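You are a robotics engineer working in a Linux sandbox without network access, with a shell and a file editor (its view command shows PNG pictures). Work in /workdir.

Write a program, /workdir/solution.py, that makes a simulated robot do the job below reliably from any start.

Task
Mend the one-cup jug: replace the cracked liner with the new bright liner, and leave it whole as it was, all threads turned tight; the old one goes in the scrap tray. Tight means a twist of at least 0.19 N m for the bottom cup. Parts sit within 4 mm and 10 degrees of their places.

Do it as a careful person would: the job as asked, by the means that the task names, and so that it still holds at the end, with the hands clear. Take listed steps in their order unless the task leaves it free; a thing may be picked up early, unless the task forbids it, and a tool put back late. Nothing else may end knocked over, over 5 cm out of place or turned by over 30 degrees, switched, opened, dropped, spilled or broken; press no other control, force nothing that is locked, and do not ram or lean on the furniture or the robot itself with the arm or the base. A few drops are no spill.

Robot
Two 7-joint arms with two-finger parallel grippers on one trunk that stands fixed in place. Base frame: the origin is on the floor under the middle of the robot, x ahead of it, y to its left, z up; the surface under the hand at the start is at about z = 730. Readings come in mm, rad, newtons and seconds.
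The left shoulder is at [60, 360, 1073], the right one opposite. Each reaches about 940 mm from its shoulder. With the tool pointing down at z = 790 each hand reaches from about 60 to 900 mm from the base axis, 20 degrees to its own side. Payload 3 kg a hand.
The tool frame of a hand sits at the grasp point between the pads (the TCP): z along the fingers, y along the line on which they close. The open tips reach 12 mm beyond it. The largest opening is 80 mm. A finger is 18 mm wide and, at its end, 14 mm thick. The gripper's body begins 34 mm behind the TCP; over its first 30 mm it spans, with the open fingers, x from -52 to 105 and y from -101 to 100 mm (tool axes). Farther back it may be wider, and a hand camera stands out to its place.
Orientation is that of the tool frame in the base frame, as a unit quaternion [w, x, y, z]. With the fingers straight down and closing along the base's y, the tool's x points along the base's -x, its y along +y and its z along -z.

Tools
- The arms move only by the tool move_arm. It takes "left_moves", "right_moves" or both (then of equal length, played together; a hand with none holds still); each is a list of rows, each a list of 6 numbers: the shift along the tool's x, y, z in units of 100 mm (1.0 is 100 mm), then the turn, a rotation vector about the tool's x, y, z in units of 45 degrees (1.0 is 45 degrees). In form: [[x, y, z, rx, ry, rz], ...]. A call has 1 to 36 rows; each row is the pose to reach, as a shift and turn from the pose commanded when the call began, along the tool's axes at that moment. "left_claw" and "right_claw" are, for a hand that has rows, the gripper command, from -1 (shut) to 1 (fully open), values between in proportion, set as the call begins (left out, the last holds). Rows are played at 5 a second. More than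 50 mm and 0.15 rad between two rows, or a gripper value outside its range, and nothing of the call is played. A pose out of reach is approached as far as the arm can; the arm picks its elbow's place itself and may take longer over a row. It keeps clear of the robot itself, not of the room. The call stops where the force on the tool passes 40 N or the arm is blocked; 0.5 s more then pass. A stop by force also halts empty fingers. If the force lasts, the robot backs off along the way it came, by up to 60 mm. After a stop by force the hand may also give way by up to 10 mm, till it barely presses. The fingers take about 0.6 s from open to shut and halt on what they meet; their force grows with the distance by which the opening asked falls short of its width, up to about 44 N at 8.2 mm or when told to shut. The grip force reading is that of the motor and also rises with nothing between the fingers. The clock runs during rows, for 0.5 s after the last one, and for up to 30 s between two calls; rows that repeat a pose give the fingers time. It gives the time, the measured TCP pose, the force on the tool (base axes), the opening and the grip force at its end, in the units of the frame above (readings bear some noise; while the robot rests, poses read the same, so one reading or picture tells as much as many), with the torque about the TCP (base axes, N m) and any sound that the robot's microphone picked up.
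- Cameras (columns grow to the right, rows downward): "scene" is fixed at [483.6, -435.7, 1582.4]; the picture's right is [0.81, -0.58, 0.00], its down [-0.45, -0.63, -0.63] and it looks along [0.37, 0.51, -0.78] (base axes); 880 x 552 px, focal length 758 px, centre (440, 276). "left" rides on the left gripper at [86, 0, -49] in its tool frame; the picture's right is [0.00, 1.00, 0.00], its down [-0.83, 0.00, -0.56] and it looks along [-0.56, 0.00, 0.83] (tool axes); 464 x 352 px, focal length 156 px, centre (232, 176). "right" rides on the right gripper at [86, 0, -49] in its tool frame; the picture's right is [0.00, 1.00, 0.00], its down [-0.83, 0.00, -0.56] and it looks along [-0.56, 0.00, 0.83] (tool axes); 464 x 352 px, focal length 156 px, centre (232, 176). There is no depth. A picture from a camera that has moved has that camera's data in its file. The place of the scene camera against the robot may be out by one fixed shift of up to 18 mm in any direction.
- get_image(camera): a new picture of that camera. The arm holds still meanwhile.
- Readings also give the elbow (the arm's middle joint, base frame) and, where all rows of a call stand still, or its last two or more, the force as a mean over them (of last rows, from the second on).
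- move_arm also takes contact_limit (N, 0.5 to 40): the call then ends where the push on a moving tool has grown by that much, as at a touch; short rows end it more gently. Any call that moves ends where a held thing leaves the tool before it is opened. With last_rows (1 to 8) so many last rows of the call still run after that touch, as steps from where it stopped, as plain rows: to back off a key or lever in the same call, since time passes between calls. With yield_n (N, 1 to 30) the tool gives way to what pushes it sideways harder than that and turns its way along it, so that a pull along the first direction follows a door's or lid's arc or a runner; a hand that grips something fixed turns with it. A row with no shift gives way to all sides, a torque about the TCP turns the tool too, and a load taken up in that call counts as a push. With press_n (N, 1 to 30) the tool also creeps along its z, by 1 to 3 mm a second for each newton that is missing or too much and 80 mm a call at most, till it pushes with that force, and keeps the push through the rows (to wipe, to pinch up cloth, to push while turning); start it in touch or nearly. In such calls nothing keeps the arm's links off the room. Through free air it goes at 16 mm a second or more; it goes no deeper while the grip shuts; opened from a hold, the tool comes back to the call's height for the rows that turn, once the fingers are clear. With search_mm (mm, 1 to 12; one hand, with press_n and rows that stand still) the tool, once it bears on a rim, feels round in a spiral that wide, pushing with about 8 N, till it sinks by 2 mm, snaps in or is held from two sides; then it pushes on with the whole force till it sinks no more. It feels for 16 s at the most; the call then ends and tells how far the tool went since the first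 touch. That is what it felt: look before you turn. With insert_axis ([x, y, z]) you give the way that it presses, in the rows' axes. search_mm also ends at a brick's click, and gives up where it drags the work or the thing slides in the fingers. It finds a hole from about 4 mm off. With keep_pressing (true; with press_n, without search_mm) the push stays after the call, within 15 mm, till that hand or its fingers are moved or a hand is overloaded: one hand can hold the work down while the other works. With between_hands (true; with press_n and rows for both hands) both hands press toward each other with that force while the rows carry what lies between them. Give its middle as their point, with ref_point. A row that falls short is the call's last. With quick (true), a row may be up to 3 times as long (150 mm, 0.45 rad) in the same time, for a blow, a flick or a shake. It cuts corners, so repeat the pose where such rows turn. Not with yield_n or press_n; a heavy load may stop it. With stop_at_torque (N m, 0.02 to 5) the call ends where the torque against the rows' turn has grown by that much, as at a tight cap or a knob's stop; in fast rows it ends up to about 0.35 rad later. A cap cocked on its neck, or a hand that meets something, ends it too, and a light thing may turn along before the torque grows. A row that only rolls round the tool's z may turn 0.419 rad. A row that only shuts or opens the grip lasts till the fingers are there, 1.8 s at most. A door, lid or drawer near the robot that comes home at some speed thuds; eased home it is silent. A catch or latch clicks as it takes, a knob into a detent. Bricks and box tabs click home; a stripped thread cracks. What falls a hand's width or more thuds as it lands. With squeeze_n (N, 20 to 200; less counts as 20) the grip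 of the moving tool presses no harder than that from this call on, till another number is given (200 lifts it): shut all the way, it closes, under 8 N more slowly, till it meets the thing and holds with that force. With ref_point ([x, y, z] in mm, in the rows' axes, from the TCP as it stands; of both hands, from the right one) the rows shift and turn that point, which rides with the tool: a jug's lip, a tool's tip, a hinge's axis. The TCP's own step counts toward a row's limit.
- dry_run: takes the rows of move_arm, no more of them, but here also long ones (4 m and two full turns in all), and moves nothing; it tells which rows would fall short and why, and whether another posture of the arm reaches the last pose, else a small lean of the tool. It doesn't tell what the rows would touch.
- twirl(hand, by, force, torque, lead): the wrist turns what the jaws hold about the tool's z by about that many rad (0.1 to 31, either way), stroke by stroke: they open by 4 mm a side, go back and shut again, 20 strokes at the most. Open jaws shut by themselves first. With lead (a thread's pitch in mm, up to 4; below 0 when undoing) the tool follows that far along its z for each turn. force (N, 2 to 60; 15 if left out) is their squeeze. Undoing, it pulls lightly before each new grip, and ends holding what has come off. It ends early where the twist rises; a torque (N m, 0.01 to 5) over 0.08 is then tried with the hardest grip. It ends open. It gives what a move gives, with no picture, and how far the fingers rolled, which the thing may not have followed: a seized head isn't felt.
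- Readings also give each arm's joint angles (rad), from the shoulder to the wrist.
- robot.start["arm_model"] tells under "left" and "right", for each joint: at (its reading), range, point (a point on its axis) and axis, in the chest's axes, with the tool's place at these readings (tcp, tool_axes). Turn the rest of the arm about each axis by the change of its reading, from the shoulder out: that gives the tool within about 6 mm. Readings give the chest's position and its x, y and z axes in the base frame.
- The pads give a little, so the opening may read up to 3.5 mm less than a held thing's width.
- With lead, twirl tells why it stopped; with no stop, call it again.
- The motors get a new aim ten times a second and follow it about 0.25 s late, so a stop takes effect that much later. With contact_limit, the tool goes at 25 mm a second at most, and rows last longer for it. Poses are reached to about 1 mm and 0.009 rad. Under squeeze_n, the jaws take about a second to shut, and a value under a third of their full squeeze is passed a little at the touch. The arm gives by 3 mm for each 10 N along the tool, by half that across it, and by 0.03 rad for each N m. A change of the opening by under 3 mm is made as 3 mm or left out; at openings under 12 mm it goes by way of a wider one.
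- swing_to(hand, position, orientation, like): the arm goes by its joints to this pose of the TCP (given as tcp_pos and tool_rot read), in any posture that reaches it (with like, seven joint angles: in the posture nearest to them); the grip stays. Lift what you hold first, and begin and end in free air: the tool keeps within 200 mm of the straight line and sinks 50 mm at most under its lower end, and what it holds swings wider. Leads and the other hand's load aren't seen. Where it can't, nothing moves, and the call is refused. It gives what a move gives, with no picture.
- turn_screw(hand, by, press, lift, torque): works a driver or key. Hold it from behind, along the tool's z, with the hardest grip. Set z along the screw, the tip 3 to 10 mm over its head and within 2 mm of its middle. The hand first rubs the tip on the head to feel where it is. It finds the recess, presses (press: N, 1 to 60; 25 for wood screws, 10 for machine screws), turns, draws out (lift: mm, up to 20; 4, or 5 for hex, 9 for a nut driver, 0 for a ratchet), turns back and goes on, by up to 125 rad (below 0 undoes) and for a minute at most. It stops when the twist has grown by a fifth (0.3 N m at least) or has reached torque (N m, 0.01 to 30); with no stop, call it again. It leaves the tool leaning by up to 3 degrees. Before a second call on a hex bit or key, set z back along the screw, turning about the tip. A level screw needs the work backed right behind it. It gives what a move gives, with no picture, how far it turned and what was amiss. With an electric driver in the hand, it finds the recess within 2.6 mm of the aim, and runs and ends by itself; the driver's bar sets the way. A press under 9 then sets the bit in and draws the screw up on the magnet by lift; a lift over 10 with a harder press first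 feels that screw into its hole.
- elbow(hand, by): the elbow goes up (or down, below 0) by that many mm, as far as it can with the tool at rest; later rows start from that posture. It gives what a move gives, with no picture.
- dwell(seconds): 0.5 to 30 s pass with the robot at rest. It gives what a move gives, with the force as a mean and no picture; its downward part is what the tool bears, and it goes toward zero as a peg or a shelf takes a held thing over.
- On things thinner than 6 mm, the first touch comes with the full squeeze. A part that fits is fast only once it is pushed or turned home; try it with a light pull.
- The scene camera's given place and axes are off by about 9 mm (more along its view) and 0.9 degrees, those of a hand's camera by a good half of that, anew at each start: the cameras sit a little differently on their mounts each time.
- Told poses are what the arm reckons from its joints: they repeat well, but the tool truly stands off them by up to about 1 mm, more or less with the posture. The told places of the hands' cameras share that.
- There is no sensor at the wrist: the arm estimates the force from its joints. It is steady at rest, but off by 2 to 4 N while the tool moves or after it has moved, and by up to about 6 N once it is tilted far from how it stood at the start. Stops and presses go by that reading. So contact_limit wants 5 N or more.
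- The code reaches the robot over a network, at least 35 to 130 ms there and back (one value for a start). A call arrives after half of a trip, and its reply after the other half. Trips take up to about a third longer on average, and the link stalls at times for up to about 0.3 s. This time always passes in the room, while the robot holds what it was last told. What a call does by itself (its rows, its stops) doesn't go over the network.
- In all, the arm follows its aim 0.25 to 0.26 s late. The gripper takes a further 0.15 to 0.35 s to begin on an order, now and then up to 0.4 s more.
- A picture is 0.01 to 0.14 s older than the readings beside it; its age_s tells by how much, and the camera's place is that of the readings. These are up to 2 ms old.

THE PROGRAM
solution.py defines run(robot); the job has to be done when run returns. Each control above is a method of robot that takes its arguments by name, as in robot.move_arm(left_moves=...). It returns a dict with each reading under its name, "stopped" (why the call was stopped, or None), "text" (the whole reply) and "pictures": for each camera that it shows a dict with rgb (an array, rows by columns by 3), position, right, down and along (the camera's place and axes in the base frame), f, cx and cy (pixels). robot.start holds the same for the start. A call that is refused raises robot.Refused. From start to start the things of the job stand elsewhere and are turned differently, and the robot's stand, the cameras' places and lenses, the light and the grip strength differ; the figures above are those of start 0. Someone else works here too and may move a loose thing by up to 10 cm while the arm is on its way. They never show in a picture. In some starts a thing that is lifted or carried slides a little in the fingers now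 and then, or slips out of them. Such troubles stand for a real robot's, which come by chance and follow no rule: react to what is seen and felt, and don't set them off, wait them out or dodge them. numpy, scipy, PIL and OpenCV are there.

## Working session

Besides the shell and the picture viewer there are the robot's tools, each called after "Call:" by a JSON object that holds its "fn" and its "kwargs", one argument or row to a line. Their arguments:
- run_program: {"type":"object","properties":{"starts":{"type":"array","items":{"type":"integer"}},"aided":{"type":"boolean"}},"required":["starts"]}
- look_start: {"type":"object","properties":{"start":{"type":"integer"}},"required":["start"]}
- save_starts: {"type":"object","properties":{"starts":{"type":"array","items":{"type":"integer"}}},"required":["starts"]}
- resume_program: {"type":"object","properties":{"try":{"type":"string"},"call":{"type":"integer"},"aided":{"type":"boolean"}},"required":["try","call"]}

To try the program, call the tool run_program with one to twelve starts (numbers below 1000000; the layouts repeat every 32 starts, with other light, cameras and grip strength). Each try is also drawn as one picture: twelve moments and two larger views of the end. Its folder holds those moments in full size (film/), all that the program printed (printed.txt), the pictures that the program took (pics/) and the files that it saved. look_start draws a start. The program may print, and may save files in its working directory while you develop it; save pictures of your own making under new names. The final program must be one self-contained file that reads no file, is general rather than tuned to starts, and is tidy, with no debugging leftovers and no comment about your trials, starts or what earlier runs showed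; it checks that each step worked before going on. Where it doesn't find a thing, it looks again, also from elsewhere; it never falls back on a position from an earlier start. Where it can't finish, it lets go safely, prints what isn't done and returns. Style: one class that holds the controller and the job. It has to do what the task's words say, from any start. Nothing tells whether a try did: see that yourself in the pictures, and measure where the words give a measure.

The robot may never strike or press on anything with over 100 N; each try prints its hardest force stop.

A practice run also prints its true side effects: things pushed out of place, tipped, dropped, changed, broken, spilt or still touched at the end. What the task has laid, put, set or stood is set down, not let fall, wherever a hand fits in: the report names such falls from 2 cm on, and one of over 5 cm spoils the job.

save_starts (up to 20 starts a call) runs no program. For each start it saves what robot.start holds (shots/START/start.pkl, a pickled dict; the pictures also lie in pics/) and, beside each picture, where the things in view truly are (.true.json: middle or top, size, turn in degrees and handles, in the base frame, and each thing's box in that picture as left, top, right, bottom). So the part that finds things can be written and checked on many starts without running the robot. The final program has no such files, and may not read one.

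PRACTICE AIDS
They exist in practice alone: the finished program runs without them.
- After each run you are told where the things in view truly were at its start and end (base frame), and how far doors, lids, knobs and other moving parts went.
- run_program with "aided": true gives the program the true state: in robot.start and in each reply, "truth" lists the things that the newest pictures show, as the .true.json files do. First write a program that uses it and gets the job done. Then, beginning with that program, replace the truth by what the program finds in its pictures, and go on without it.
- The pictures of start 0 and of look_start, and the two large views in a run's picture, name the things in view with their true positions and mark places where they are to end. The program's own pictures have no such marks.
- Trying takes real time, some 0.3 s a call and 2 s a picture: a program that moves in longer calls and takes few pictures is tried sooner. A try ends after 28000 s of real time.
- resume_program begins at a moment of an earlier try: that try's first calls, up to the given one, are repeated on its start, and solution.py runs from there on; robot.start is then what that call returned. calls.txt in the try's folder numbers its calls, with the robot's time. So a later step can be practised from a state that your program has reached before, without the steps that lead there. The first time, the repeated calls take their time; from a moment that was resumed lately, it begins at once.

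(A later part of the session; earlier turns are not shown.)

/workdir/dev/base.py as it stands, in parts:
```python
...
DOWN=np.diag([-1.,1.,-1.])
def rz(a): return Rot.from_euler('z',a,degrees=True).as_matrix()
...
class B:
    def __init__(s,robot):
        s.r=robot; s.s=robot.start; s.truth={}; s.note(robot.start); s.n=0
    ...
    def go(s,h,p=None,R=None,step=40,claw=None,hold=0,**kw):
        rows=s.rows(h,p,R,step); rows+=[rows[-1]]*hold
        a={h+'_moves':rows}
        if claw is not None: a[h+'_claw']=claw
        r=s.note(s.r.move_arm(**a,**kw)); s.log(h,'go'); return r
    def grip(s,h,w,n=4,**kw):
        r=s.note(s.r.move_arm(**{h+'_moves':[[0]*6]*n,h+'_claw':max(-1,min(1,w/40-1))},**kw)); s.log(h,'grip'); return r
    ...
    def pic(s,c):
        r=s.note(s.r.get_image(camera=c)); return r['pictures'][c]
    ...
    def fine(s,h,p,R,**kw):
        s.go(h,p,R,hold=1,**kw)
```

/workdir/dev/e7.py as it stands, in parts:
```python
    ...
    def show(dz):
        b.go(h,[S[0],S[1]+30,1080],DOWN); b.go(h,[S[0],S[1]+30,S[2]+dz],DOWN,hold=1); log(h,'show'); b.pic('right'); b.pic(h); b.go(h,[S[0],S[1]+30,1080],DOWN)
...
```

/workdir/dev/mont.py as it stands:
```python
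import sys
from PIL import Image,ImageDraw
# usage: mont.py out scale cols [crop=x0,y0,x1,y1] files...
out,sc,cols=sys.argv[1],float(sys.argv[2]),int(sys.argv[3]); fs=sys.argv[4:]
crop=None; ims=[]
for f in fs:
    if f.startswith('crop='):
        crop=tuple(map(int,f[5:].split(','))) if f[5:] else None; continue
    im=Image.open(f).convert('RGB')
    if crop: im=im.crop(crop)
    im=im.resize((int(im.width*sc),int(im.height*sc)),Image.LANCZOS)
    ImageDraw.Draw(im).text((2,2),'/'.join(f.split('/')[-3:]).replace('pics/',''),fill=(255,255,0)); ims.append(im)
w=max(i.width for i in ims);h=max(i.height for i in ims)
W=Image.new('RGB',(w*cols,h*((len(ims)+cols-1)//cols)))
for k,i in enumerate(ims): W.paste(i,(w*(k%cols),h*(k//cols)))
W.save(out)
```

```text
stroke 331.5 [808.1, 130.4, 946.5] w 50.2 g 21.1  ('bottom cup', [808.0, 130.0, 903.0], 0, True) ('one-cup jug', [816.0, 112.0, 802.0], 0, True)
[0.4, -0.8, 0.4] [0.06, 0.01, 0.01] 82.0
stroke 347.1 [807.9, 130.3, 944.0] w 0.0 g 0.0  ('bottom cup', [807.0, 130.0, 892.0], 0, True) ('one-cup jug', [816.0, 112.0, 802.0], 0, True)
[1.3, -1.0, -0.7] [0.22, 0.19, 0.08] 82.0
stroke 363.4 [808.0, 130.3, 942.0] w 0.0 g 0.2  ('bottom cup', [807.0, 130.0, 892.0], 0, True) ('one-cup jug', [816.0, 112.0, 802.0], 0, True)
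[0.9, -0.7, 0.4] [0.09, 0.14, 0.06] 82.0
stroke 382.1 [807.7, 130.0, 939.7] w 0.0 g 12.2  ('bottom cup', [807.0, 130.0, 892.0], 0, True) ('one-cup jug', [816.0, 112.0, 802.0], 0, True)
[1.1, 0.5, 0.1] [-0.02, 0.05, 0.01] 82.0
stroke 399.6 [807.9, 129.3, 939.3] w 0.0 g 0.2  ('bottom cup', [807.0, 130.0, 892.0], 0, True) ('one-cup jug', [816.0, 112.0, 802.0], 0, True)
[2.0, 0.5, 7.0] [-0.16, 0.15, -0.06] 63.0
stroke 413.9 [808.0, 129.5, 935.5] w 50.2 g 17.6  ('bottom cup', [807.0, 130.0, 890.0], 1, True) ('one-cup jug', [799.0, 112.0, 802.0], 1, True)
[2.3, 2.0, 2.3] [-0.28, 0.12, 0.14] 200.0
end 421.9 [809.8, 129.5, 982.9] w 65.6 g 0.1  ('bottom cup', [809.0, 130.0, 890.0], 0, True)
200.0 -118.0

start 14: the program ran to its end; ended at 390 s after 244 calls; force stops 0; side effects: none; picture: runs/025_start14/film.png
truly, at the start (base frame, mm): one-cup jug middle [758.0, 59.0, 802.0], turned -90.0 degrees; bright liner middle [841.0, 102.0, 799.0], turned -19.0 degrees; bottom cup middle [758.0, 80.0, 885.0], turned -90.0 degrees; scrap top [720.0, -194.0, 734.0], turned -74.0 degrees; scrap tray middle [720.0, -194.0, 747.0], turned -74.0 degrees
truly, at the end (base frame, mm): one-cup jug middle [759.0, 59.0, 802.0], turned -88.0 degrees; bottom cup middle [759.0, 80.0, 885.0], turned 38.0 degrees; cracked liner middle [717.0, -195.0, 758.0], turned 18.0 degrees; scrap top [720.0, -194.0, 734.0], turned -74.0 degrees; leaflet middle [1022.0, 38.0, 973.0], turned -89.0 degrees; scrap tray middle [720.0, -194.0, 747.0], turned -74.0 degrees
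', [767.0, 61.0, 802.0], 1, True)
[0.478, 0.815, -0.145, 1.227, 0.122, 1.114, 1.719] [-0.9, 0.2, -0.7] [0.05, 0.23, 0.1]
stroke 66.2 [757.5, 79.4, 926.0] w 50.9 g 32.4  ('bottom cup', [758.0, 79.0, 894.0], 0, True) ('one-cup jug', [767.0, 61.0, 802.0], 0, True)
[0.501, 0.805, -0.175, 1.248, 0.147, 1.098, 1.707] [1.1, -1.0, -1.1] [0.14, 0.23, 0.18]
off 66.2 [757.5, 79.4, 926.0] w 50.9 g 32.4  ('bottom cup', [758.0, 79.0, 894.0], 0, True)
set bottom cup dz -0.4 [ 0. -1.] 764.0 0
set pressure pad dz 0.1 [0. 0.] 738.0 0
set tip cap dz 0.0 [0. 0.] 736.0 0
SLID [-0.1 -1.   3.3] 168.0 [758.0, 79.1, 1019.6] w 42.2 g 32.3  ('cracked liner', [757.0, 78.0, 954.0], 2, True)
tray moved [0. 0.]
set cracked liner dz -2.5 [-3. -1.] 758.0 90
tray moved [0. 0.]
liner moved [-83. -21.] [0. 0.]
in 228.3 [757.2, 79.5, 924.6] w 60.0 g 0.0  ('bright liner', [758.0, 79.0, 823.0], 0, True) ('centring ring', [758.0, 79.0, 868.0], 0, True)
centred 238.1 [757.1, 80.2, 925.2] w 59.5 g 0.0  ('bright liner', [757.0, 79.0, 823.0], 0, True) ('centring ring', [757.0, 79.0, 868.0], 0, True)
centred 250.7 [757.6, 79.8, 925.4] w 60.0 g 0.0  ('bright liner', [756.0, 80.0, 823.0], 0, True) ('centring ring', [757.0, 80.0, 868.0], 0, True)
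MOVED [540.  80.] [540.  80.] [488.  39.] 256.8 [538.6, 79.5, 776.9] w 30.0 g 0.1  ('tip cap', [488.0, 39.0, 736.0], 0, True)
set tip cap dz -1.4 [0. 0.] 890.0 0
set pressure pad dz -0.4 [0. 0.] 892.0 0
cup on 329.7 [758.4, 79.6, 925.3] w 50.6 g 31.9  the row's line, as far along as the tool got ('bottom cup', [758.0, 79.0, 892.0], 0, True) ('centring ring', [757.0, 80.0, 868.0], 0, True)
stroke 338.6 [758.0, 80.1, 923.8] w 50.9 g 20.4  ('bottom cup', [759.0, 80.0, 890.0], 0, True) ('one-cup jug', [750.0, 62.0, 802.0], 0, True)
[-0.4, -0.9, 3.9] [-0.08, 0.08, 0.26] 71.0
stroke 352.5 [757.9, 80.5, 920.4] w 50.6 g 17.8  ('bottom cup', [758.0, 80.0, 888.0], 0, True) ('one-cup jug', [749.0, 62.0, 802.0], 0, True)
[1.0, -0.4, 1.0] [-0.14, 0.14, 0.14] 150.0
stroke 368.9 [758.0, 79.5, 918.6] w 51.1 g 17.6  ('bottom cup', [756.0, 80.0, 886.0], 1, True) ('one-cup jug', [748.0, 61.0, 802.0], 1, True)
[0.9, -0.3, 0.7] [-0.15, 0.12, 0.26] 229.0
stroke 380.2 [758.3, 79.6, 918.5] w 50.4 g 19.2 d; the commanded pose is now the measured one ('bottom cup', [758.0, 79.0, 885.0], 0, True) ('one-cup jug', [750.0, 61.0, 802.0], 0, True)
[-0.5, 1.4, 0.9] [-0.02, -0.05, 0.32] 126.0
end 389.5 [758.2, 79.5, 976.8] w 65.5 g 0.1  ('bottom cup', [759.0, 80.0, 885.0], 0, True)
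126.0 -88.0
```

```bash
cd /workdir; cat > dev/show.py <<'E'
import pickle,sys,numpy as np,cv2
from PIL import Image
# show.py out scale cols crop run:tag[:k] ...
out,sc,cols=sys.argv[1],float(sys.argv[2]),int(sys.argv[3]); x0,y0,x1,y1=map(int,sys.argv[4].split(',')); ims=[];C={}
for a in sys.argv[5:]:
    r,tag,*k=a.split(':'); db=C.setdefault(r,None) or pickle.load(open(f'runs/{r}/db.pkl','rb')); C[r]=db
    L=[(i,d) for i,d in enumerate(db) if d['tag']==tag or str(i)==tag]
    if k: L=[L[int(j)] for j in k[0].split(',')]
    for i,d in L:
        im=cv2.resize(np.ascontiguousarray(d['pic']['rgb'][y0:y1,x0:x1]),None,fx=sc,fy=sc,interpolation=cv2.INTER_CUBIC); cv2.putText(im,f'{r} {i} {d["tag"]}',(2,10),0,0.35,(255,255,0)); ims.append(im)
while len(ims)%cols: ims.append(ims[0]*0)
Image.fromarray(np.vstack([np.hstack(ims[i:i+cols]) for i in range(0,len(ims),cols)])).save(out)
E
python dev/show.py /tmp/m.png 1.5 5 142,90,322,270 025_start2:calib 025_start7:calib "025_start2:near pressure pad" "025_start2:near tip cap" 025_start2:ring:0 "025_start7:near bright liner" "025_start12:near bright liner" "025_start14:near bright liner" "025_start9:far bright liner" "025_start6:near pressure pad:1"
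```

```text
(no output)
```

View /tmp/m.png

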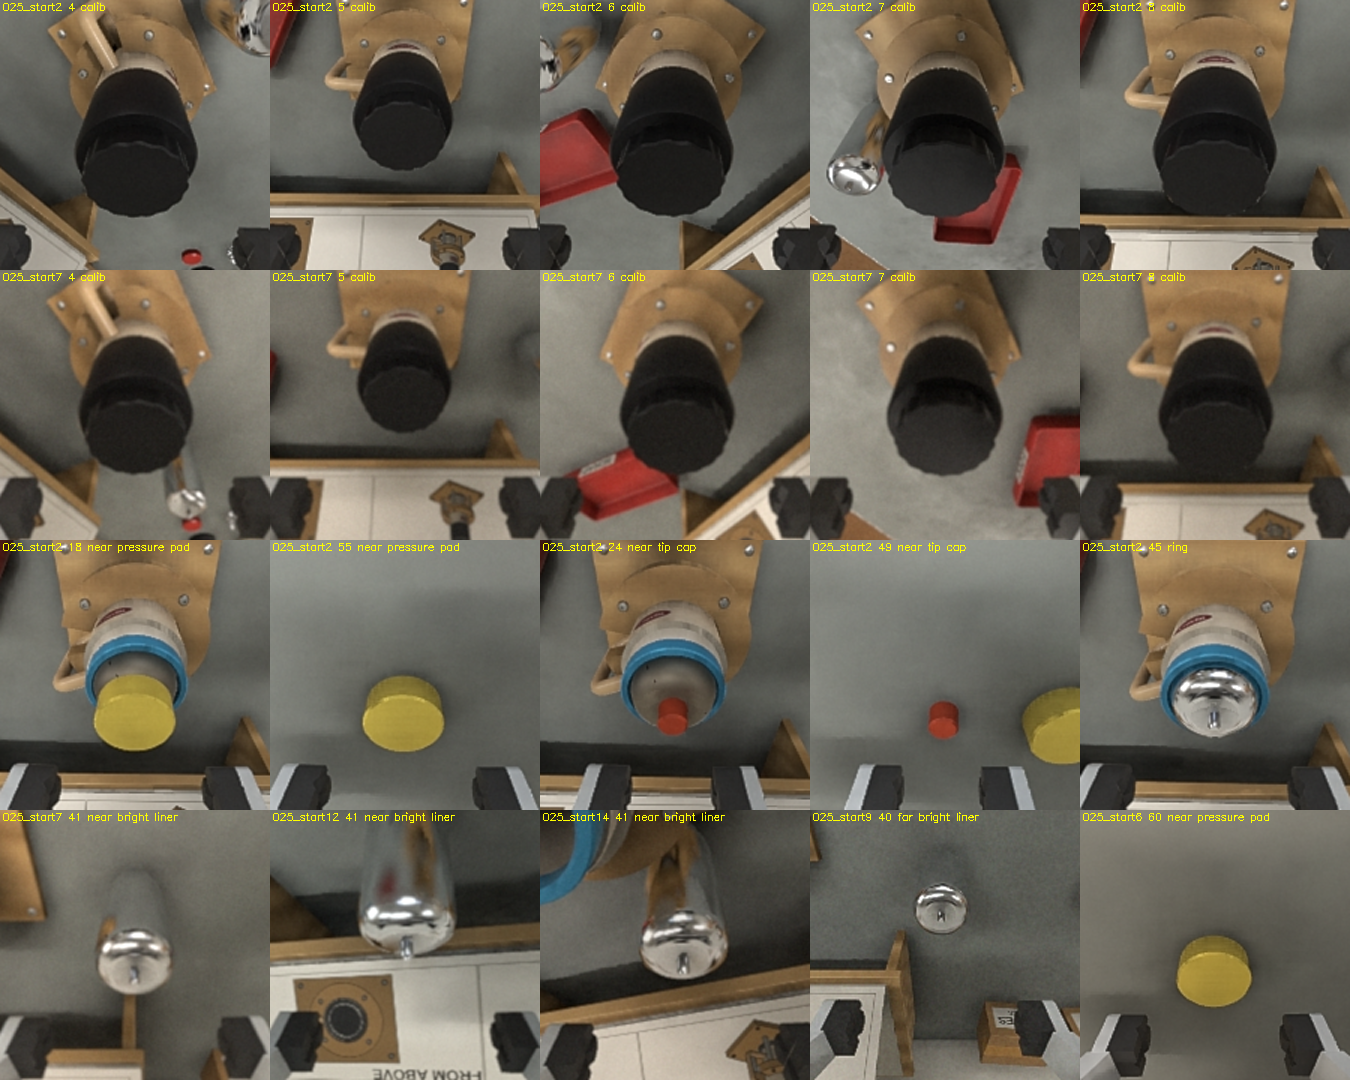

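```bash
cd /workdir; python dev/show.py /tmp/m.png 4 3 182,150,282,250 "025_start6:near pressure pad" "025_start6:near tip cap:1"; tail -1 runs/025_start6/calls.txt; cat > dev/e17.py <<'E'
def run(robot):
    b=B(robot); h='left'; b.log=lambda *a:None
    J=np.array([759.,180.])
    def st(tag,*names):
        r=b.s; b.pic(h); print(tag,r[h+'_tcp_pos'],r[h+'_width'],(r['stopped'] or '')[:20],[(b.truth[n]['centre'],b.truth[n]['tilt']) for n in names])
    c=np.array([475,-11.]); b.go(h,[*(c+[80,0]),780],DOWN,hold=1); b.pic(h); b.go(h,[*c,780],DOWN)
    b.fine(h,[*c,745.5],DOWN,step=5); b.grip(h,0,n=3,squeeze_n=20); b.go(h,[*c,940],DOWN,step=15); st('up','pressure pad')
    b.go('right',[480,-160,900],rz(90)@DOWN); b.go('right',[475,-90,900],np.array([[0,0,-1],[-1,0,0],[0,1,0]],float).T,hold=1); b.pic('right'); b.go('right',[475,-250,900],None)
    b.go(h,[*J,940],DOWN,step=15); b.fine(h,[*J,915],DOWN); b.go(h,[*J,895],DOWN,step=1,contact_limit=6); st('down','pressure pad','tip cap'); b.grip(h,56); b.go(h,[*J,935],DOWN,hold=1); st('rel','pressure pad','tip cap')
E
cat dev/base.py dev/e17.py > solution.py
```

```text
211 314.7 s get_image
```

Call:
{"fn": "resume_program", "kwargs": {
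  "try": "025_start6",
  "call": 211,
  "aided": true
}}

```text
start 6: the program ran to its end; ended at 345 s after 18 calls; force stops 0; side effects: none; picture: runs/026_start6/film.png
truly, at the start (base frame, mm): one-cup jug middle [758.0, 160.0, 802.0], turned -90.0 degrees; bright liner middle [751.0, 320.0, 799.0], turned 67.0 degrees; bottom cup middle [758.0, 180.0, 885.0], turned -90.0 degrees; scrap top [780.0, -55.0, 734.0], turned -115.0 degrees; scrap tray middle [780.0, -55.0, 747.0], turned -115.0 degrees
truly, at the end (base frame, mm): one-cup jug middle [767.0, 162.0, 802.0], turned -65.0 degrees; bright liner middle [759.0, 180.0, 823.0], turned 67.0 degrees; centring ring middle [759.0, 180.0, 868.0], turned -63.0 degrees; pressure pad middle [758.0, 181.0, 904.0], turned 101.0 degrees; bottom cup middle [542.0, 360.0, 764.0], turned -131.0 degrees; cracked liner middle [781.0, -54.0, 757.0], turned -25.0 degrees; scrap top [780.0, -55.0, 734.0], turned -115.0 degrees; leaflet middle [1018.0, 122.0, 973.0], turned -92.0 degrees; scrap tray middle [780.0, -55.0, 747.0], turned -115.0 degrees
up [474.4, -11.6, 940.2] 35.9  [([474.0, -11.0, 933.0], 179)]
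down [758.8, 179.9, 910.8] 35.9 stopped in row 9 (le [([758.0, 181.0, 904.0], 180), ([759.0, 180.0, 890.0], 0)]
rel [759.0, 179.7, 935.2] 55.9  [([758.0, 181.0, 904.0], 180), ([759.0, 180.0, 890.0], 0)]
```

```bash
cd /workdir; ls runs/026_start6/pics | grep png | tail -6; f=$(ls runs/026_start6/pics/*_left.png | tail -4 | head -1); r=$(ls runs/026_start6/pics/*_right.png | tail -1); python dev/mont.py /tmp/m2.png 4 3 crop=182,20,282,120 $f crop=182,100,282,200 $r crop=182,160,282,260 $(ls runs/026_start6/pics/*_left.png | tail -1); python -c "
from PIL import Image
a=Image.open('/tmp/m.png');b=Image.open('/tmp/m2.png');W=Image.new('RGB',(1200,800));W.paste(a,(0,0));W.paste(b,(0,400));W.save('/tmp/m.png')"
```

```text
247_left.png
249_left.png
255_left.png
258_right.png
263_left.png
267_left.png
```

View /tmp/m.png

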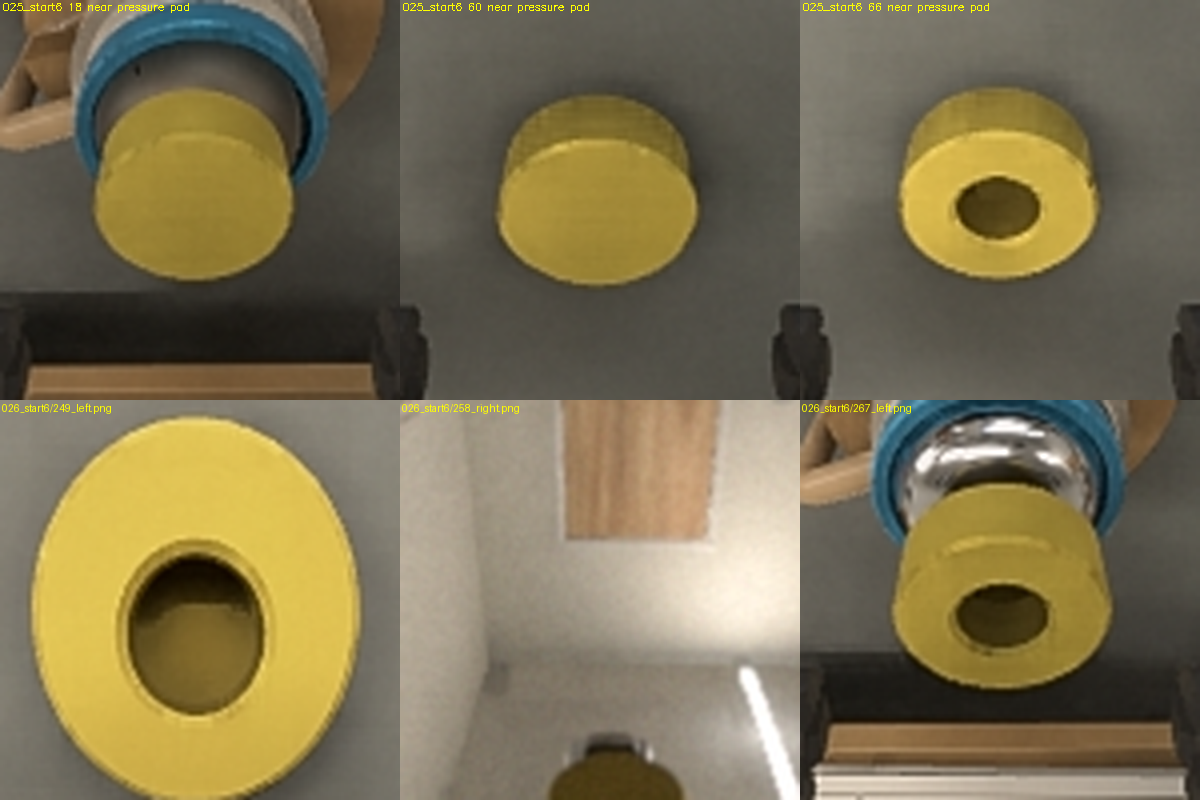

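```bash
cd /workdir; cat > dev/col.py <<'E'
import pickle,glob,numpy as np,cv2
np.set_printoptions(precision=2,suppress=True,linewidth=200)
def proj(p,X):
    A=np.array([p['right'],p['down'],p['along']]);c=(X-np.array(p['position']))@A.T
    return c[...,:2]/c[...,2:]*p['f']+[p['cx'],p['cy']]
out={}
for r in sorted(glob.glob('runs/02[45]_*')):
    db=pickle.load(open(r+'/db.pkl','rb')); g=[]
    for d in db:
        im=d['pic']['rgb'].astype(np.float32); top=im[:220].reshape(-1,3); s=top.sum(1,keepdims=True)+1
        grey=top[(np.ptp(top,axis=1)/s[:,0]<0.08)]; w=np.median(grey,0)
        if d['hand']=='left': g.append(w)
        im=im/w
        def samp(k,X,r=1):
            u,v=proj(d['pic'],np.array(X,float)).round().astype(int)
            if 3<u<460 and 3<v<215: out.setdefault(k,[]).append(np.median(im[v-r:v+r+1,u-r:u+r+1].reshape(-1,3),0))
        T=d['truth']
        if d['tag'] in('near pressure pad','far pressure pad'): samp('pad',T['pressure pad']['centre'])
        if d['tag'] in('near tip cap',): samp('cap',T['tip cap']['centre'])
        if d['tag'] in('calib','survey','near bottom cup','far bottom cup'): samp('cup',T['bottom cup']['centre'])
        if d['tag']=='survey':
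            J=np.array(T['bottom cup']['centre']); samp('wood',[J[0]-45,J[1]+45,742]); 
            if 'scrap tray' in T: samp('tray',T['scrap tray']['centre'])
        if d['tag']=='near cracked liner': samp('old',np.array(T['cracked liner']['centre'])+[-12,0,55])
        if d['tag']=='carry cracked liner': samp('oldheld',np.array(T['cracked liner']['centre'])+[-12,0,0])
        if d['tag']=='ring' : samp('ring',np.array(T['centring ring']['centre'])+[-27,0,3]) if d['pose'][1][1,1]>.9 else 0
    g=np.array(g); print(r[5:],np.median(g,0),g[:,1].min(),g[:,1].max(),(g/g[:,1:2]).std(0),db[5]['pic']['f'])
for k,v in out.items():
    v=np.array(v); s=v.sum(1)
    q=lambda a:np.percentile(a,[2,10,50,90,98])
    print(k,len(v),'lum',q(s/3),'r-g',q((v[:,0]-v[:,1])/s),'g-b',q((v[:,1]-v[:,2])/s))
E
python dev/col.py; python - <<'E'
import pickle,numpy as np
a=np.array([[*s['left_tcp_pos'],*s['right_tcp_pos']] for s in (pickle.load(open(f'/workdir/shots/{i}/start.pkl','rb')) for i in range(32))]); print(a.min(0),a.max(0))
E
```

```text
024_start0 [117.  118.  108.5] 96.0 142.0 [0.01 0.   0.01] 156.5
024_start4 [120.5 117.  103.5] 105.0 141.0 [0. 0. 0.] 156.5
025_start10 [120.  117.  107.5] 103.0 135.0 [0. 0. 0.] 156.5
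025_start11 [113.  113.5 108. ] 88.0 136.0 [0.   0.   0.01] 156.5
025_start12 [109. 112. 104.] 90.0 128.0 [0.   0.   0.01] 156.5
025_start13 [123. 123. 111.] 106.0 138.0 [0. 0. 0.] 156.5
025_start14 [112. 110. 101.] 72.0 132.0 [0.01 0.   0.01] 156.5
025_start2 [114.  114.  107.5] 78.0 135.0 [0. 0. 0.] 156.5
025_start3 [113.  114.5 105. ] 54.0 135.0 [0.01 0.   0.  ] 156.5
025_start5 [115. 117. 110.] 94.0 135.0 [0. 0. 0.] 156.5
025_start6 [115.5 112.  101. ] 97.0 130.0 [0. 0. 0.] 156.5
025_start7 [128.  124.  113.5] 102.0 152.0 [0. 0. 0.] 156.5
025_start8 [113. 111. 103.] 86.0 131.0 [0. 0. 0.] 156.5
025_start9 [107. 108. 100.] 90.0 122.0 [0.   0.   0.01] 156.5
wood 56 lum [0.73 0.94 1.06 1.15 1.2 ] r-g [0.08 0.08 0.09 0.09 0.1 ] g-b [0.09 0.09 0.1  0.1  0.11]
cup 136 lum [0.11 0.13 0.24 0.3  0.34] r-g [-0.01 -0.01  0.01  0.03  0.05] g-b [-0.03 -0.02 -0.    0.01  0.03]
tray 47 lum [0.59 0.62 0.71 0.81 0.83] r-g [0.36 0.37 0.42 0.45 0.47] g-b [0.01 0.01 0.02 0.02 0.03]
pad 54 lum [0.6  0.97 1.14 1.35 1.43] r-g [0.05 0.05 0.06 0.06 0.07] g-b [0.2  0.2  0.21 0.22 0.22]
cap 27 lum [0.49 0.56 0.63 0.71 0.8 ] r-g [0.14 0.32 0.37 0.38 0.39] g-b [0.02 0.05 0.07 0.08 0.08]
old 14 lum [0.68 0.7  0.8  1.   1.05] r-g [0.03 0.03 0.03 0.04 0.04] g-b [0.02 0.02 0.03 0.04 0.04]
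oldheld 27 lum [0.49 0.5  0.59 0.66 0.84] r-g [-0.07  0.02  0.03  0.04  0.05] g-b [-0.04  0.03  0.04  0.05  0.05]
ring 26 lum [0.39 0.44 0.82 0.93 0.97] r-g [-0.23 -0.2  -0.19 -0.17 -0.12] g-b [-0.14 -0.14 -0.12 -0.12 -0.11]
[ 435.1  187.5 1055.4  491.5 -266.2 1052.3] [ 653.7  395.1 1160.8  668.8  -94.1 1161.5]
```

```bash
mkdir -p /workdir/src && cd /workdir && cat > src/10_head.py <<'E'
"""Mend the one-cup jug.

The left hand takes off the bottom cup, the pressure pad and the tip cap, draws the cracked liner out through the
centring ring and passes it to the right hand, which lays it in the scrap tray. The left hand then puts in the
bright liner, refits the parts and turns the cup tight. Lengths are in mm, in the base frame.
"""
import itertools

import cv2
import numpy as np
from scipy.optimize import least_squares
from scipy.spatial import ConvexHull
from scipy.spatial.transform import Rotation

Setback = InterruptedError  # a step went wrong and is begun again
GiveUp = RuntimeError       # the job cannot be finished

X, Y, Z = np.eye(3)
DOWN = np.diag([-1.0, 1.0, -1.0])
TABLE = 730.0


def turn(axis, degrees):
    return Rotation.from_rotvec(np.radians(degrees) * np.asarray(axis, float)).as_matrix()


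def unit(vector):
    return vector / np.linalg.norm(vector)


def at(point, z):
    return np.array([point[0], point[1], z], float)


def frame(axis):
    """A rotation that takes z to the given axis."""
    return Rotation.align_vectors([axis], [Z])[0].as_matrix()


def circle(radius, count):
    angle = np.linspace(0, 2 * np.pi, count, endpoint=False)
    return radius * np.c_[np.cos(angle), np.sin(angle), np.zeros(count)]


def lathe(*profile):
    """Points on a turned solid, from pairs of height and radius."""
    return np.vstack([circle(radius, 48) + height * Z for height, radius in profile])


def grid(xs, ys, zs):
    return np.array(list(itertools.product(xs, ys, zs)), float)


# Outlines about each thing's middle, with the closed end along +z. The dome is the bright top of the new liner.
LINER = lathe((-69, 18.5), (-32, 23.5), (48, 23.5), (56, 19.5), (61, 8))
SHAPE = {
    "cup": lathe((-34.2, 33), (19, 33), (34.2, 25.5)),
    "pad": lathe((-8, 18), (-7, 19), (7, 19), (8, 18)),
    "cap": lathe((-6, 7), (5.3, 7), (6, 6.3)),
    "ring": lathe((-5.5, 29), (5, 29), (5.5, 28.5)),
    "old liner": LINER,
    "new liner": LINER,
    "dome": lathe((-1, 21.5), (4, 18)),
    "tray": np.vstack([corner + circle(6, 12) for corner in grid((-89, 89), (-49, 49), (-17.5, 17.5))]),
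}
E
cat > src/30_vision.py <<'E'

    # ---------------------------------------------------------------- seeing

    @staticmethod
    def develop(hand, picture):
        """A picture balanced so that the grey table reads 1, with its camera's data."""
        rgb = np.asarray(picture["rgb"], np.float32)
        upper = rgb[:220].reshape(-1, 3)
        grey = upper[np.ptp(upper, axis=1) <= 0.08 * upper.sum(axis=1)]
        level = np.percentile(grey if len(grey) > 500 else upper, 60, axis=0).astype(np.float32)
        return {"hand": hand, "rgb": rgb / np.maximum(level, 1), "position": np.array(picture["position"], float),
                "axes": np.array([picture["right"], picture["down"], picture["along"]], float),
                "f": picture["f"], "middle": np.array([picture["cx"], picture["cy"]]) - 0.5}

    def look(self, hand):
        return self.develop(hand, self.robot.get_image(camera=hand)["pictures"][hand])

    @staticmethod
    def coloured(name, rgb):
        """Which of these pixels have the thing's colour."""
        total = rgb.sum(axis=-1) + 0.03
        light, red, yellow = total / 3, (rgb[..., 0] - rgb[..., 1]) / total, (rgb[..., 1] - rgb[..., 2]) / total
        tint = np.hypot(red, yellow)
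        return {
            "cup": (light < 0.45) & (tint * light < 0.04),
            "pad": (yellow > 0.15) & (red < 0.11) & (light > 0.25),
            "cap": (red > 0.22) & (light > 0.2),
            "tray": (red > 0.24) & (light > 0.15),
            "ring": (red < -0.09) & (yellow < -0.06) & (light > 0.2),
            "old liner": (np.hypot(red - 0.035, yellow - 0.04) < 0.03) & (light > 0.3) & (light < 1.4),
            "new liner": (light > 1.25) & (tint < 0.06),
            "dome": (light > 1.25) & (tint < 0.06),
            "table": (light > 0.55) & (light < 1.4) & (tint < 0.035),
        }[name]

    def camera(self, view, mount=None):
        """Place and axes of a view's camera, corrected for how it sits on its mount."""
        mount = self.mount[view["hand"]] if mount is None else mount
        return view["position"] + mount[:3] @ view["axes"], Rotation.from_rotvec(mount[3:]).as_matrix() @ view["axes"]

    def project(self, view, points, mount=None):
        position, axes = self.camera(view, mount)
        local = (points - position) @ axes.T
        return view["f"] * local[..., :2] / np.maximum(local[..., 2:], 5) + view["middle"]

    def ray(self, view, pixel):
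        position, axes = self.camera(view)
        return position, unit(np.append((pixel - view["middle"]) / view["f"], 1) @ axes)

    @staticmethod
    def sample(view, pixels):
        """Colours at a table of pixel places; those outside the picture are not numbers."""
        return cv2.remap(view["rgb"], pixels.astype(np.float32), None, cv2.INTER_LINEAR, borderValue=(np.nan,) * 3)

    def edges(self, view, name, centre, rot, reach):
        """Pairs points of the thing's expected outline with the edge of its colour, within reach pixels across it.

        Gives the points (in the thing's axes), the outline's normals and the edges' places along those normals.
        """
        pixels = self.project(view, centre + SHAPE[name] @ rot.T)
        loop = ConvexHull(pixels, qhull_options="QJ").vertices
        loop = np.append(loop, loop[0])
        sides = np.diff(pixels[loop], axis=0)
        run = np.append(0, np.cumsum(np.linalg.norm(sides, axis=1)))
        stations = (np.arange(OUTLINE) + 0.5) / OUTLINE * run[-1]
        points = np.column_stack([np.interp(stations, run, column) for column in SHAPE[name][loop].T])
        normals = sides[np.searchsorted(run, stations) - 1][:, ::-1] * [1, -1]
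        normals /= np.linalg.norm(normals, axis=1, keepdims=True)
        expected = self.project(view, centre + points @ rot.T)
        offsets = np.arange(-reach - 3, reach + 3.1, 0.5)
        rgb = self.sample(view, expected[:, None] + offsets[:, None] * normals[:, None])
        inside = np.cumsum(self.coloured(name, rgb), axis=1)
        k = np.arange(6, len(offsets) - 6)
        step = (2 * inside[:, k] - inside[:, k - 5] - inside[:, k + 5]) / 5
        best = np.argmax(step - 0.1 * np.abs(offsets[k]) / reach, axis=1)
        rows = np.arange(OUTLINE)
        across = rgb[rows[:, None], k[best, None] + np.arange(-4, 6)]
        contrast = across[:, 0] - across[:, -1]
        share = np.einsum("nkc,nc->nk", across - across[:, -1:], contrast) / (np.sum(contrast ** 2, 1)[:, None] + 1e-6)
        shift = offsets[k[best] - 4] + 0.5 * (share.clip(0, 1).sum(axis=1) - 0.5)
        found = (step[rows, best] >= 0.7) & np.isfinite(shift)
        return points[found], normals[found], (np.sum(expected * normals, axis=1) + shift)[found]

    def fit(self, name, views, centre, rot, play, tune=False, reach=10):
        """Lays the thing's outline on the views. Gives its middle, its turn and the share of outline that agrees.

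        play is how far it may shift (mm) and turn (rad) along the base's axes; tune also adjusts the camera's mount.
        """
        hand = views[0]["hand"]
        scale = np.r_[play, [5.0 * tune] * 3, [0.01 * tune] * 3]
        guess = np.r_[np.zeros(6), self.mount[hand] / np.maximum(scale[6:], 1e-9) * tune]

        def unpack(guess):
            change = guess * scale
            return (centre + change[:3], Rotation.from_rotvec(change[3:6]).as_matrix() @ rot,
                    change[6:] if tune else self.mount[hand])

        def misses(guess, pairs):
            middle, turned, mount = unpack(guess)
            return np.concatenate([np.sum(self.project(view, middle + points @ turned.T, mount) * normals, 1) - places
                                   for view, (points, normals, places) in zip(views, pairs)])

        for span in (reach, reach, 5, 3, 3):
            pairs = [self.edges(view, name, *unpack(guess)[:2], span) for view in views]
            guess = least_squares(lambda g: np.r_[misses(g, pairs), 0.5 * g], guess, loss="soft_l1" if span > 3
                                  else "cauchy", f_scale=0.2 * span, xtol=1e-4, ftol=1e-4, max_nfev=15).x
            self.mount[hand] = unpack(guess)[2]
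        return *unpack(guess)[:2], np.sum(np.abs(misses(guess, pairs)) < 1.2) / (OUTLINE * len(views))
E
cat > dev/vt.py <<'E'
import pickle,glob,sys,numpy as np,cv2,time
np.set_printoptions(precision=2,suppress=True,linewidth=200)
src=open('src/10_head.py').read()+"\nOUTLINE=48\nclass V:\n    def __init__(self): self.mount={h:np.zeros(6) for h in ('left','right')}\n"+open('src/30_vision.py').read()
exec(src)
def overlay(v,view,name,c,R,sc=4,half=60):
    u=v.project(view,c); x0,y0=(u-half).astype(int).clip(0,[464-2*half,352-2*half])
    im=cv2.resize((view['rgb'][y0:y0+2*half,x0:x0+2*half]*120).clip(0,255).astype(np.uint8),None,fx=sc,fy=sc,interpolation=cv2.INTER_CUBIC)
    P=v.project(view,c+SHAPE[name]@R.T); H=P[ConvexHull(P,qhull_options='QJ').vertices]
    cv2.polylines(im,[(((H-[x0,y0]+.5)*sc-.5)*16).astype(np.int32)],True,(0,255,0),1,cv2.LINE_AA,4)
    pts,n,pl=v.edges(view,name,c,R,3); e=v.project(view,c+pts@R.T); e=e+n*(pl-(e*n).sum(1))[:,None]
    for q in e: cv2.circle(im,tuple(((q-[x0,y0]+.5)*sc).astype(int).tolist()),2,(255,0,255),-1)
    return im
def save(ims,cols,f='/tmp/m.png'):
    while len(ims)%cols: ims.append(ims[0]*0)
    cv2.imwrite(f,np.vstack([np.hstack(ims[i:i+cols]) for i in range(0,len(ims),cols)])[...,::-1])
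E
cat > dev/t1.py <<'E'
exec(open('dev/vt.py').read())
ims=[]; E={}
for r in sorted(glob.glob('runs/02[45]_*')):
    db=pickle.load(open(r+'/db.pkl','rb')); v=V(); W=lambda d:v.develop(d['hand'],d['pic'])
    cal=[d for d in db if d['tag']=='calib']; J=np.array(cal[0]['truth']['bottom cup']['centre']); views=[W(d) for d in cal]
    t=time.time(); c,R,q=v.fit('cup',views,at(J,884.5)+[2,-2,0],np.eye(3),[10,10,.3,0,0,0],tune=True,reach=14)
    m=v.mount['left']; s=f"{r[5:]:12s} {c-at(J,884.5)} q{q:.2f} m{m[:3]} {np.degrees(m[3:])} {time.time()-t:.1f}s"
    if r.endswith('start2'): ims+=[overlay(v,views[k],'cup',c,R) for k in (0,1,3)]
    for d in db:
        for tag,n,tn in (('near pressure pad','pad','pressure pad'),('near tip cap','cap','tip cap'),('near bottom cup','cup','bottom cup'),('ring','ring','centring ring')):
            if d['tag']==tag and d['truth'][tn]['tilt']<5:
                T=np.array(d['truth'][tn]['centre'],float); w=W(d)
                if np.linalg.norm(T[:2]-d['pose'][0][:2])>10: continue
                if n=='ring': T[2]=867.5
                c,R,q=v.fit(n,[w],T+[2,2,0],np.eye(3),[10,10,.3,0,0,0]); E.setdefault(n+('J' if T[2]>800 else 'T'),[]).append([*(c-T),q])
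                if r.endswith('start2') and len(ims)<9 and len(E[n+('J' if T[2]>800 else 'T')])<99 and (n,T[2]>800) not in E: ims.append(overlay(v,w,n,c,R)); E[(n,T[2]>800)]=0
    print(s)
for k,e in E.items():
    if isinstance(k,str): e=np.array(e); print(k,len(e),e.mean(0),e.std(0),np.abs(e).max(0),e[:,3].min())
save(ims,3)
E
python dev/t1.py
```

```text
024_start0   [-0.34  0.03  0.  ] q0.92 m[-2.97  1.54  7.63] [ 0.52  0.32 -0.01] 0.1s
024_start4   [-0.68  0.51 -0.01] q0.91 m[  1.39  -3.32 -11.2 ] [ 0.26 -0.2   0.03] 0.1s
025_start10  [-0.62  0.65 -0.  ] q0.90 m[-7.47 -1.66 -4.69] [ 0.14 -0.16 -0.07] 0.1s
025_start11  [ 0.25  0.75 -0.  ] q0.93 m[-3.95 -3.95 -7.48] [ 0.   -0.07  0.03] 0.1s
025_start12  [-0.43  0.42 -0.01] q0.92 m[-0.53  1.75 -5.18] [0.48 0.17 0.12] 0.1s
025_start13  [-0.08  1.16 -0.02] q0.96 m[ -1.07   5.29 -15.54] [-0.17  0.25  0.03] 0.1s
025_start14  [-0.58  0.36  0.01] q0.92 m[-4.53  0.85  4.29] [ 0.15 -0.06  0.15] 0.1s
025_start2   [-0.5   0.58  0.02] q0.91 m[ 1.37 -4.27  4.94] [0.46 0.31 0.5 ] 0.1s
025_start3   [-0.6   0.28 -0.01] q0.95 m[ -5.77   0.42 -12.05] [-0.09 -0.11 -0.09] 0.1s
025_start5   [-0.46  0.04 -0.01] q0.94 m[ 3.04 -0.14 -8.7 ] [-0.2 -0.   0.3] 0.1s
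025_start6   [-1.09 -0.33 -0.01] q0.88 m[-0.39  1.93 -4.91] [ 0.02 -0.19 -0.17] 0.1s
025_start7   [-0.21  0.54 -0.02] q0.94 m[-0.68  0.92 -4.17] [-0.05 -0.18 -0.05] 0.1s
025_start8   [ 0.11  0.84 -0.01] q0.95 m[ 1.26  2.26 -0.37] [ 0.27 -0.25 -0.11] 0.1s
025_start9   [-0.03 -0.15 -0.01] q0.95 m[  2.2    4.81 -12.8 ] [ 0.2  -0.11  0.03] 0.1s
padJ 13 [-1.82  0.11  2.78  1.  ] [0.63 0.51 0.56 0.01] [2.84 1.05 3.54 1.  ] 0.9791666666666666
capJ 13 [-2.03 -0.15  2.4   1.  ] [0.61 0.53 0.65 0.  ] [3.17 1.21 3.59 1.  ] 1.0
ringJ 39 [-0.16  0.05  0.21  0.71] [0.55 0.63 0.25 0.02] [1.8  1.57 0.91 0.75] 0.6666666666666666
capT 13 [-1.12 -0.06  1.61  1.  ] [0.67 0.3  0.56 0.  ] [2.65 0.68 2.66 1.  ] 1.0
padT 13 [-1.3  -0.06  2.14  1.  ] [0.59 0.31 0.42 0.01] [2.12 0.56 2.73 1.  ] 0.9791666666666666
cupT 12 [-0.53  0.16  0.73  0.97] [0.54 0.47 0.26 0.02] [1.28 0.78 1.09 1.  ] 0.9166666666666666
```

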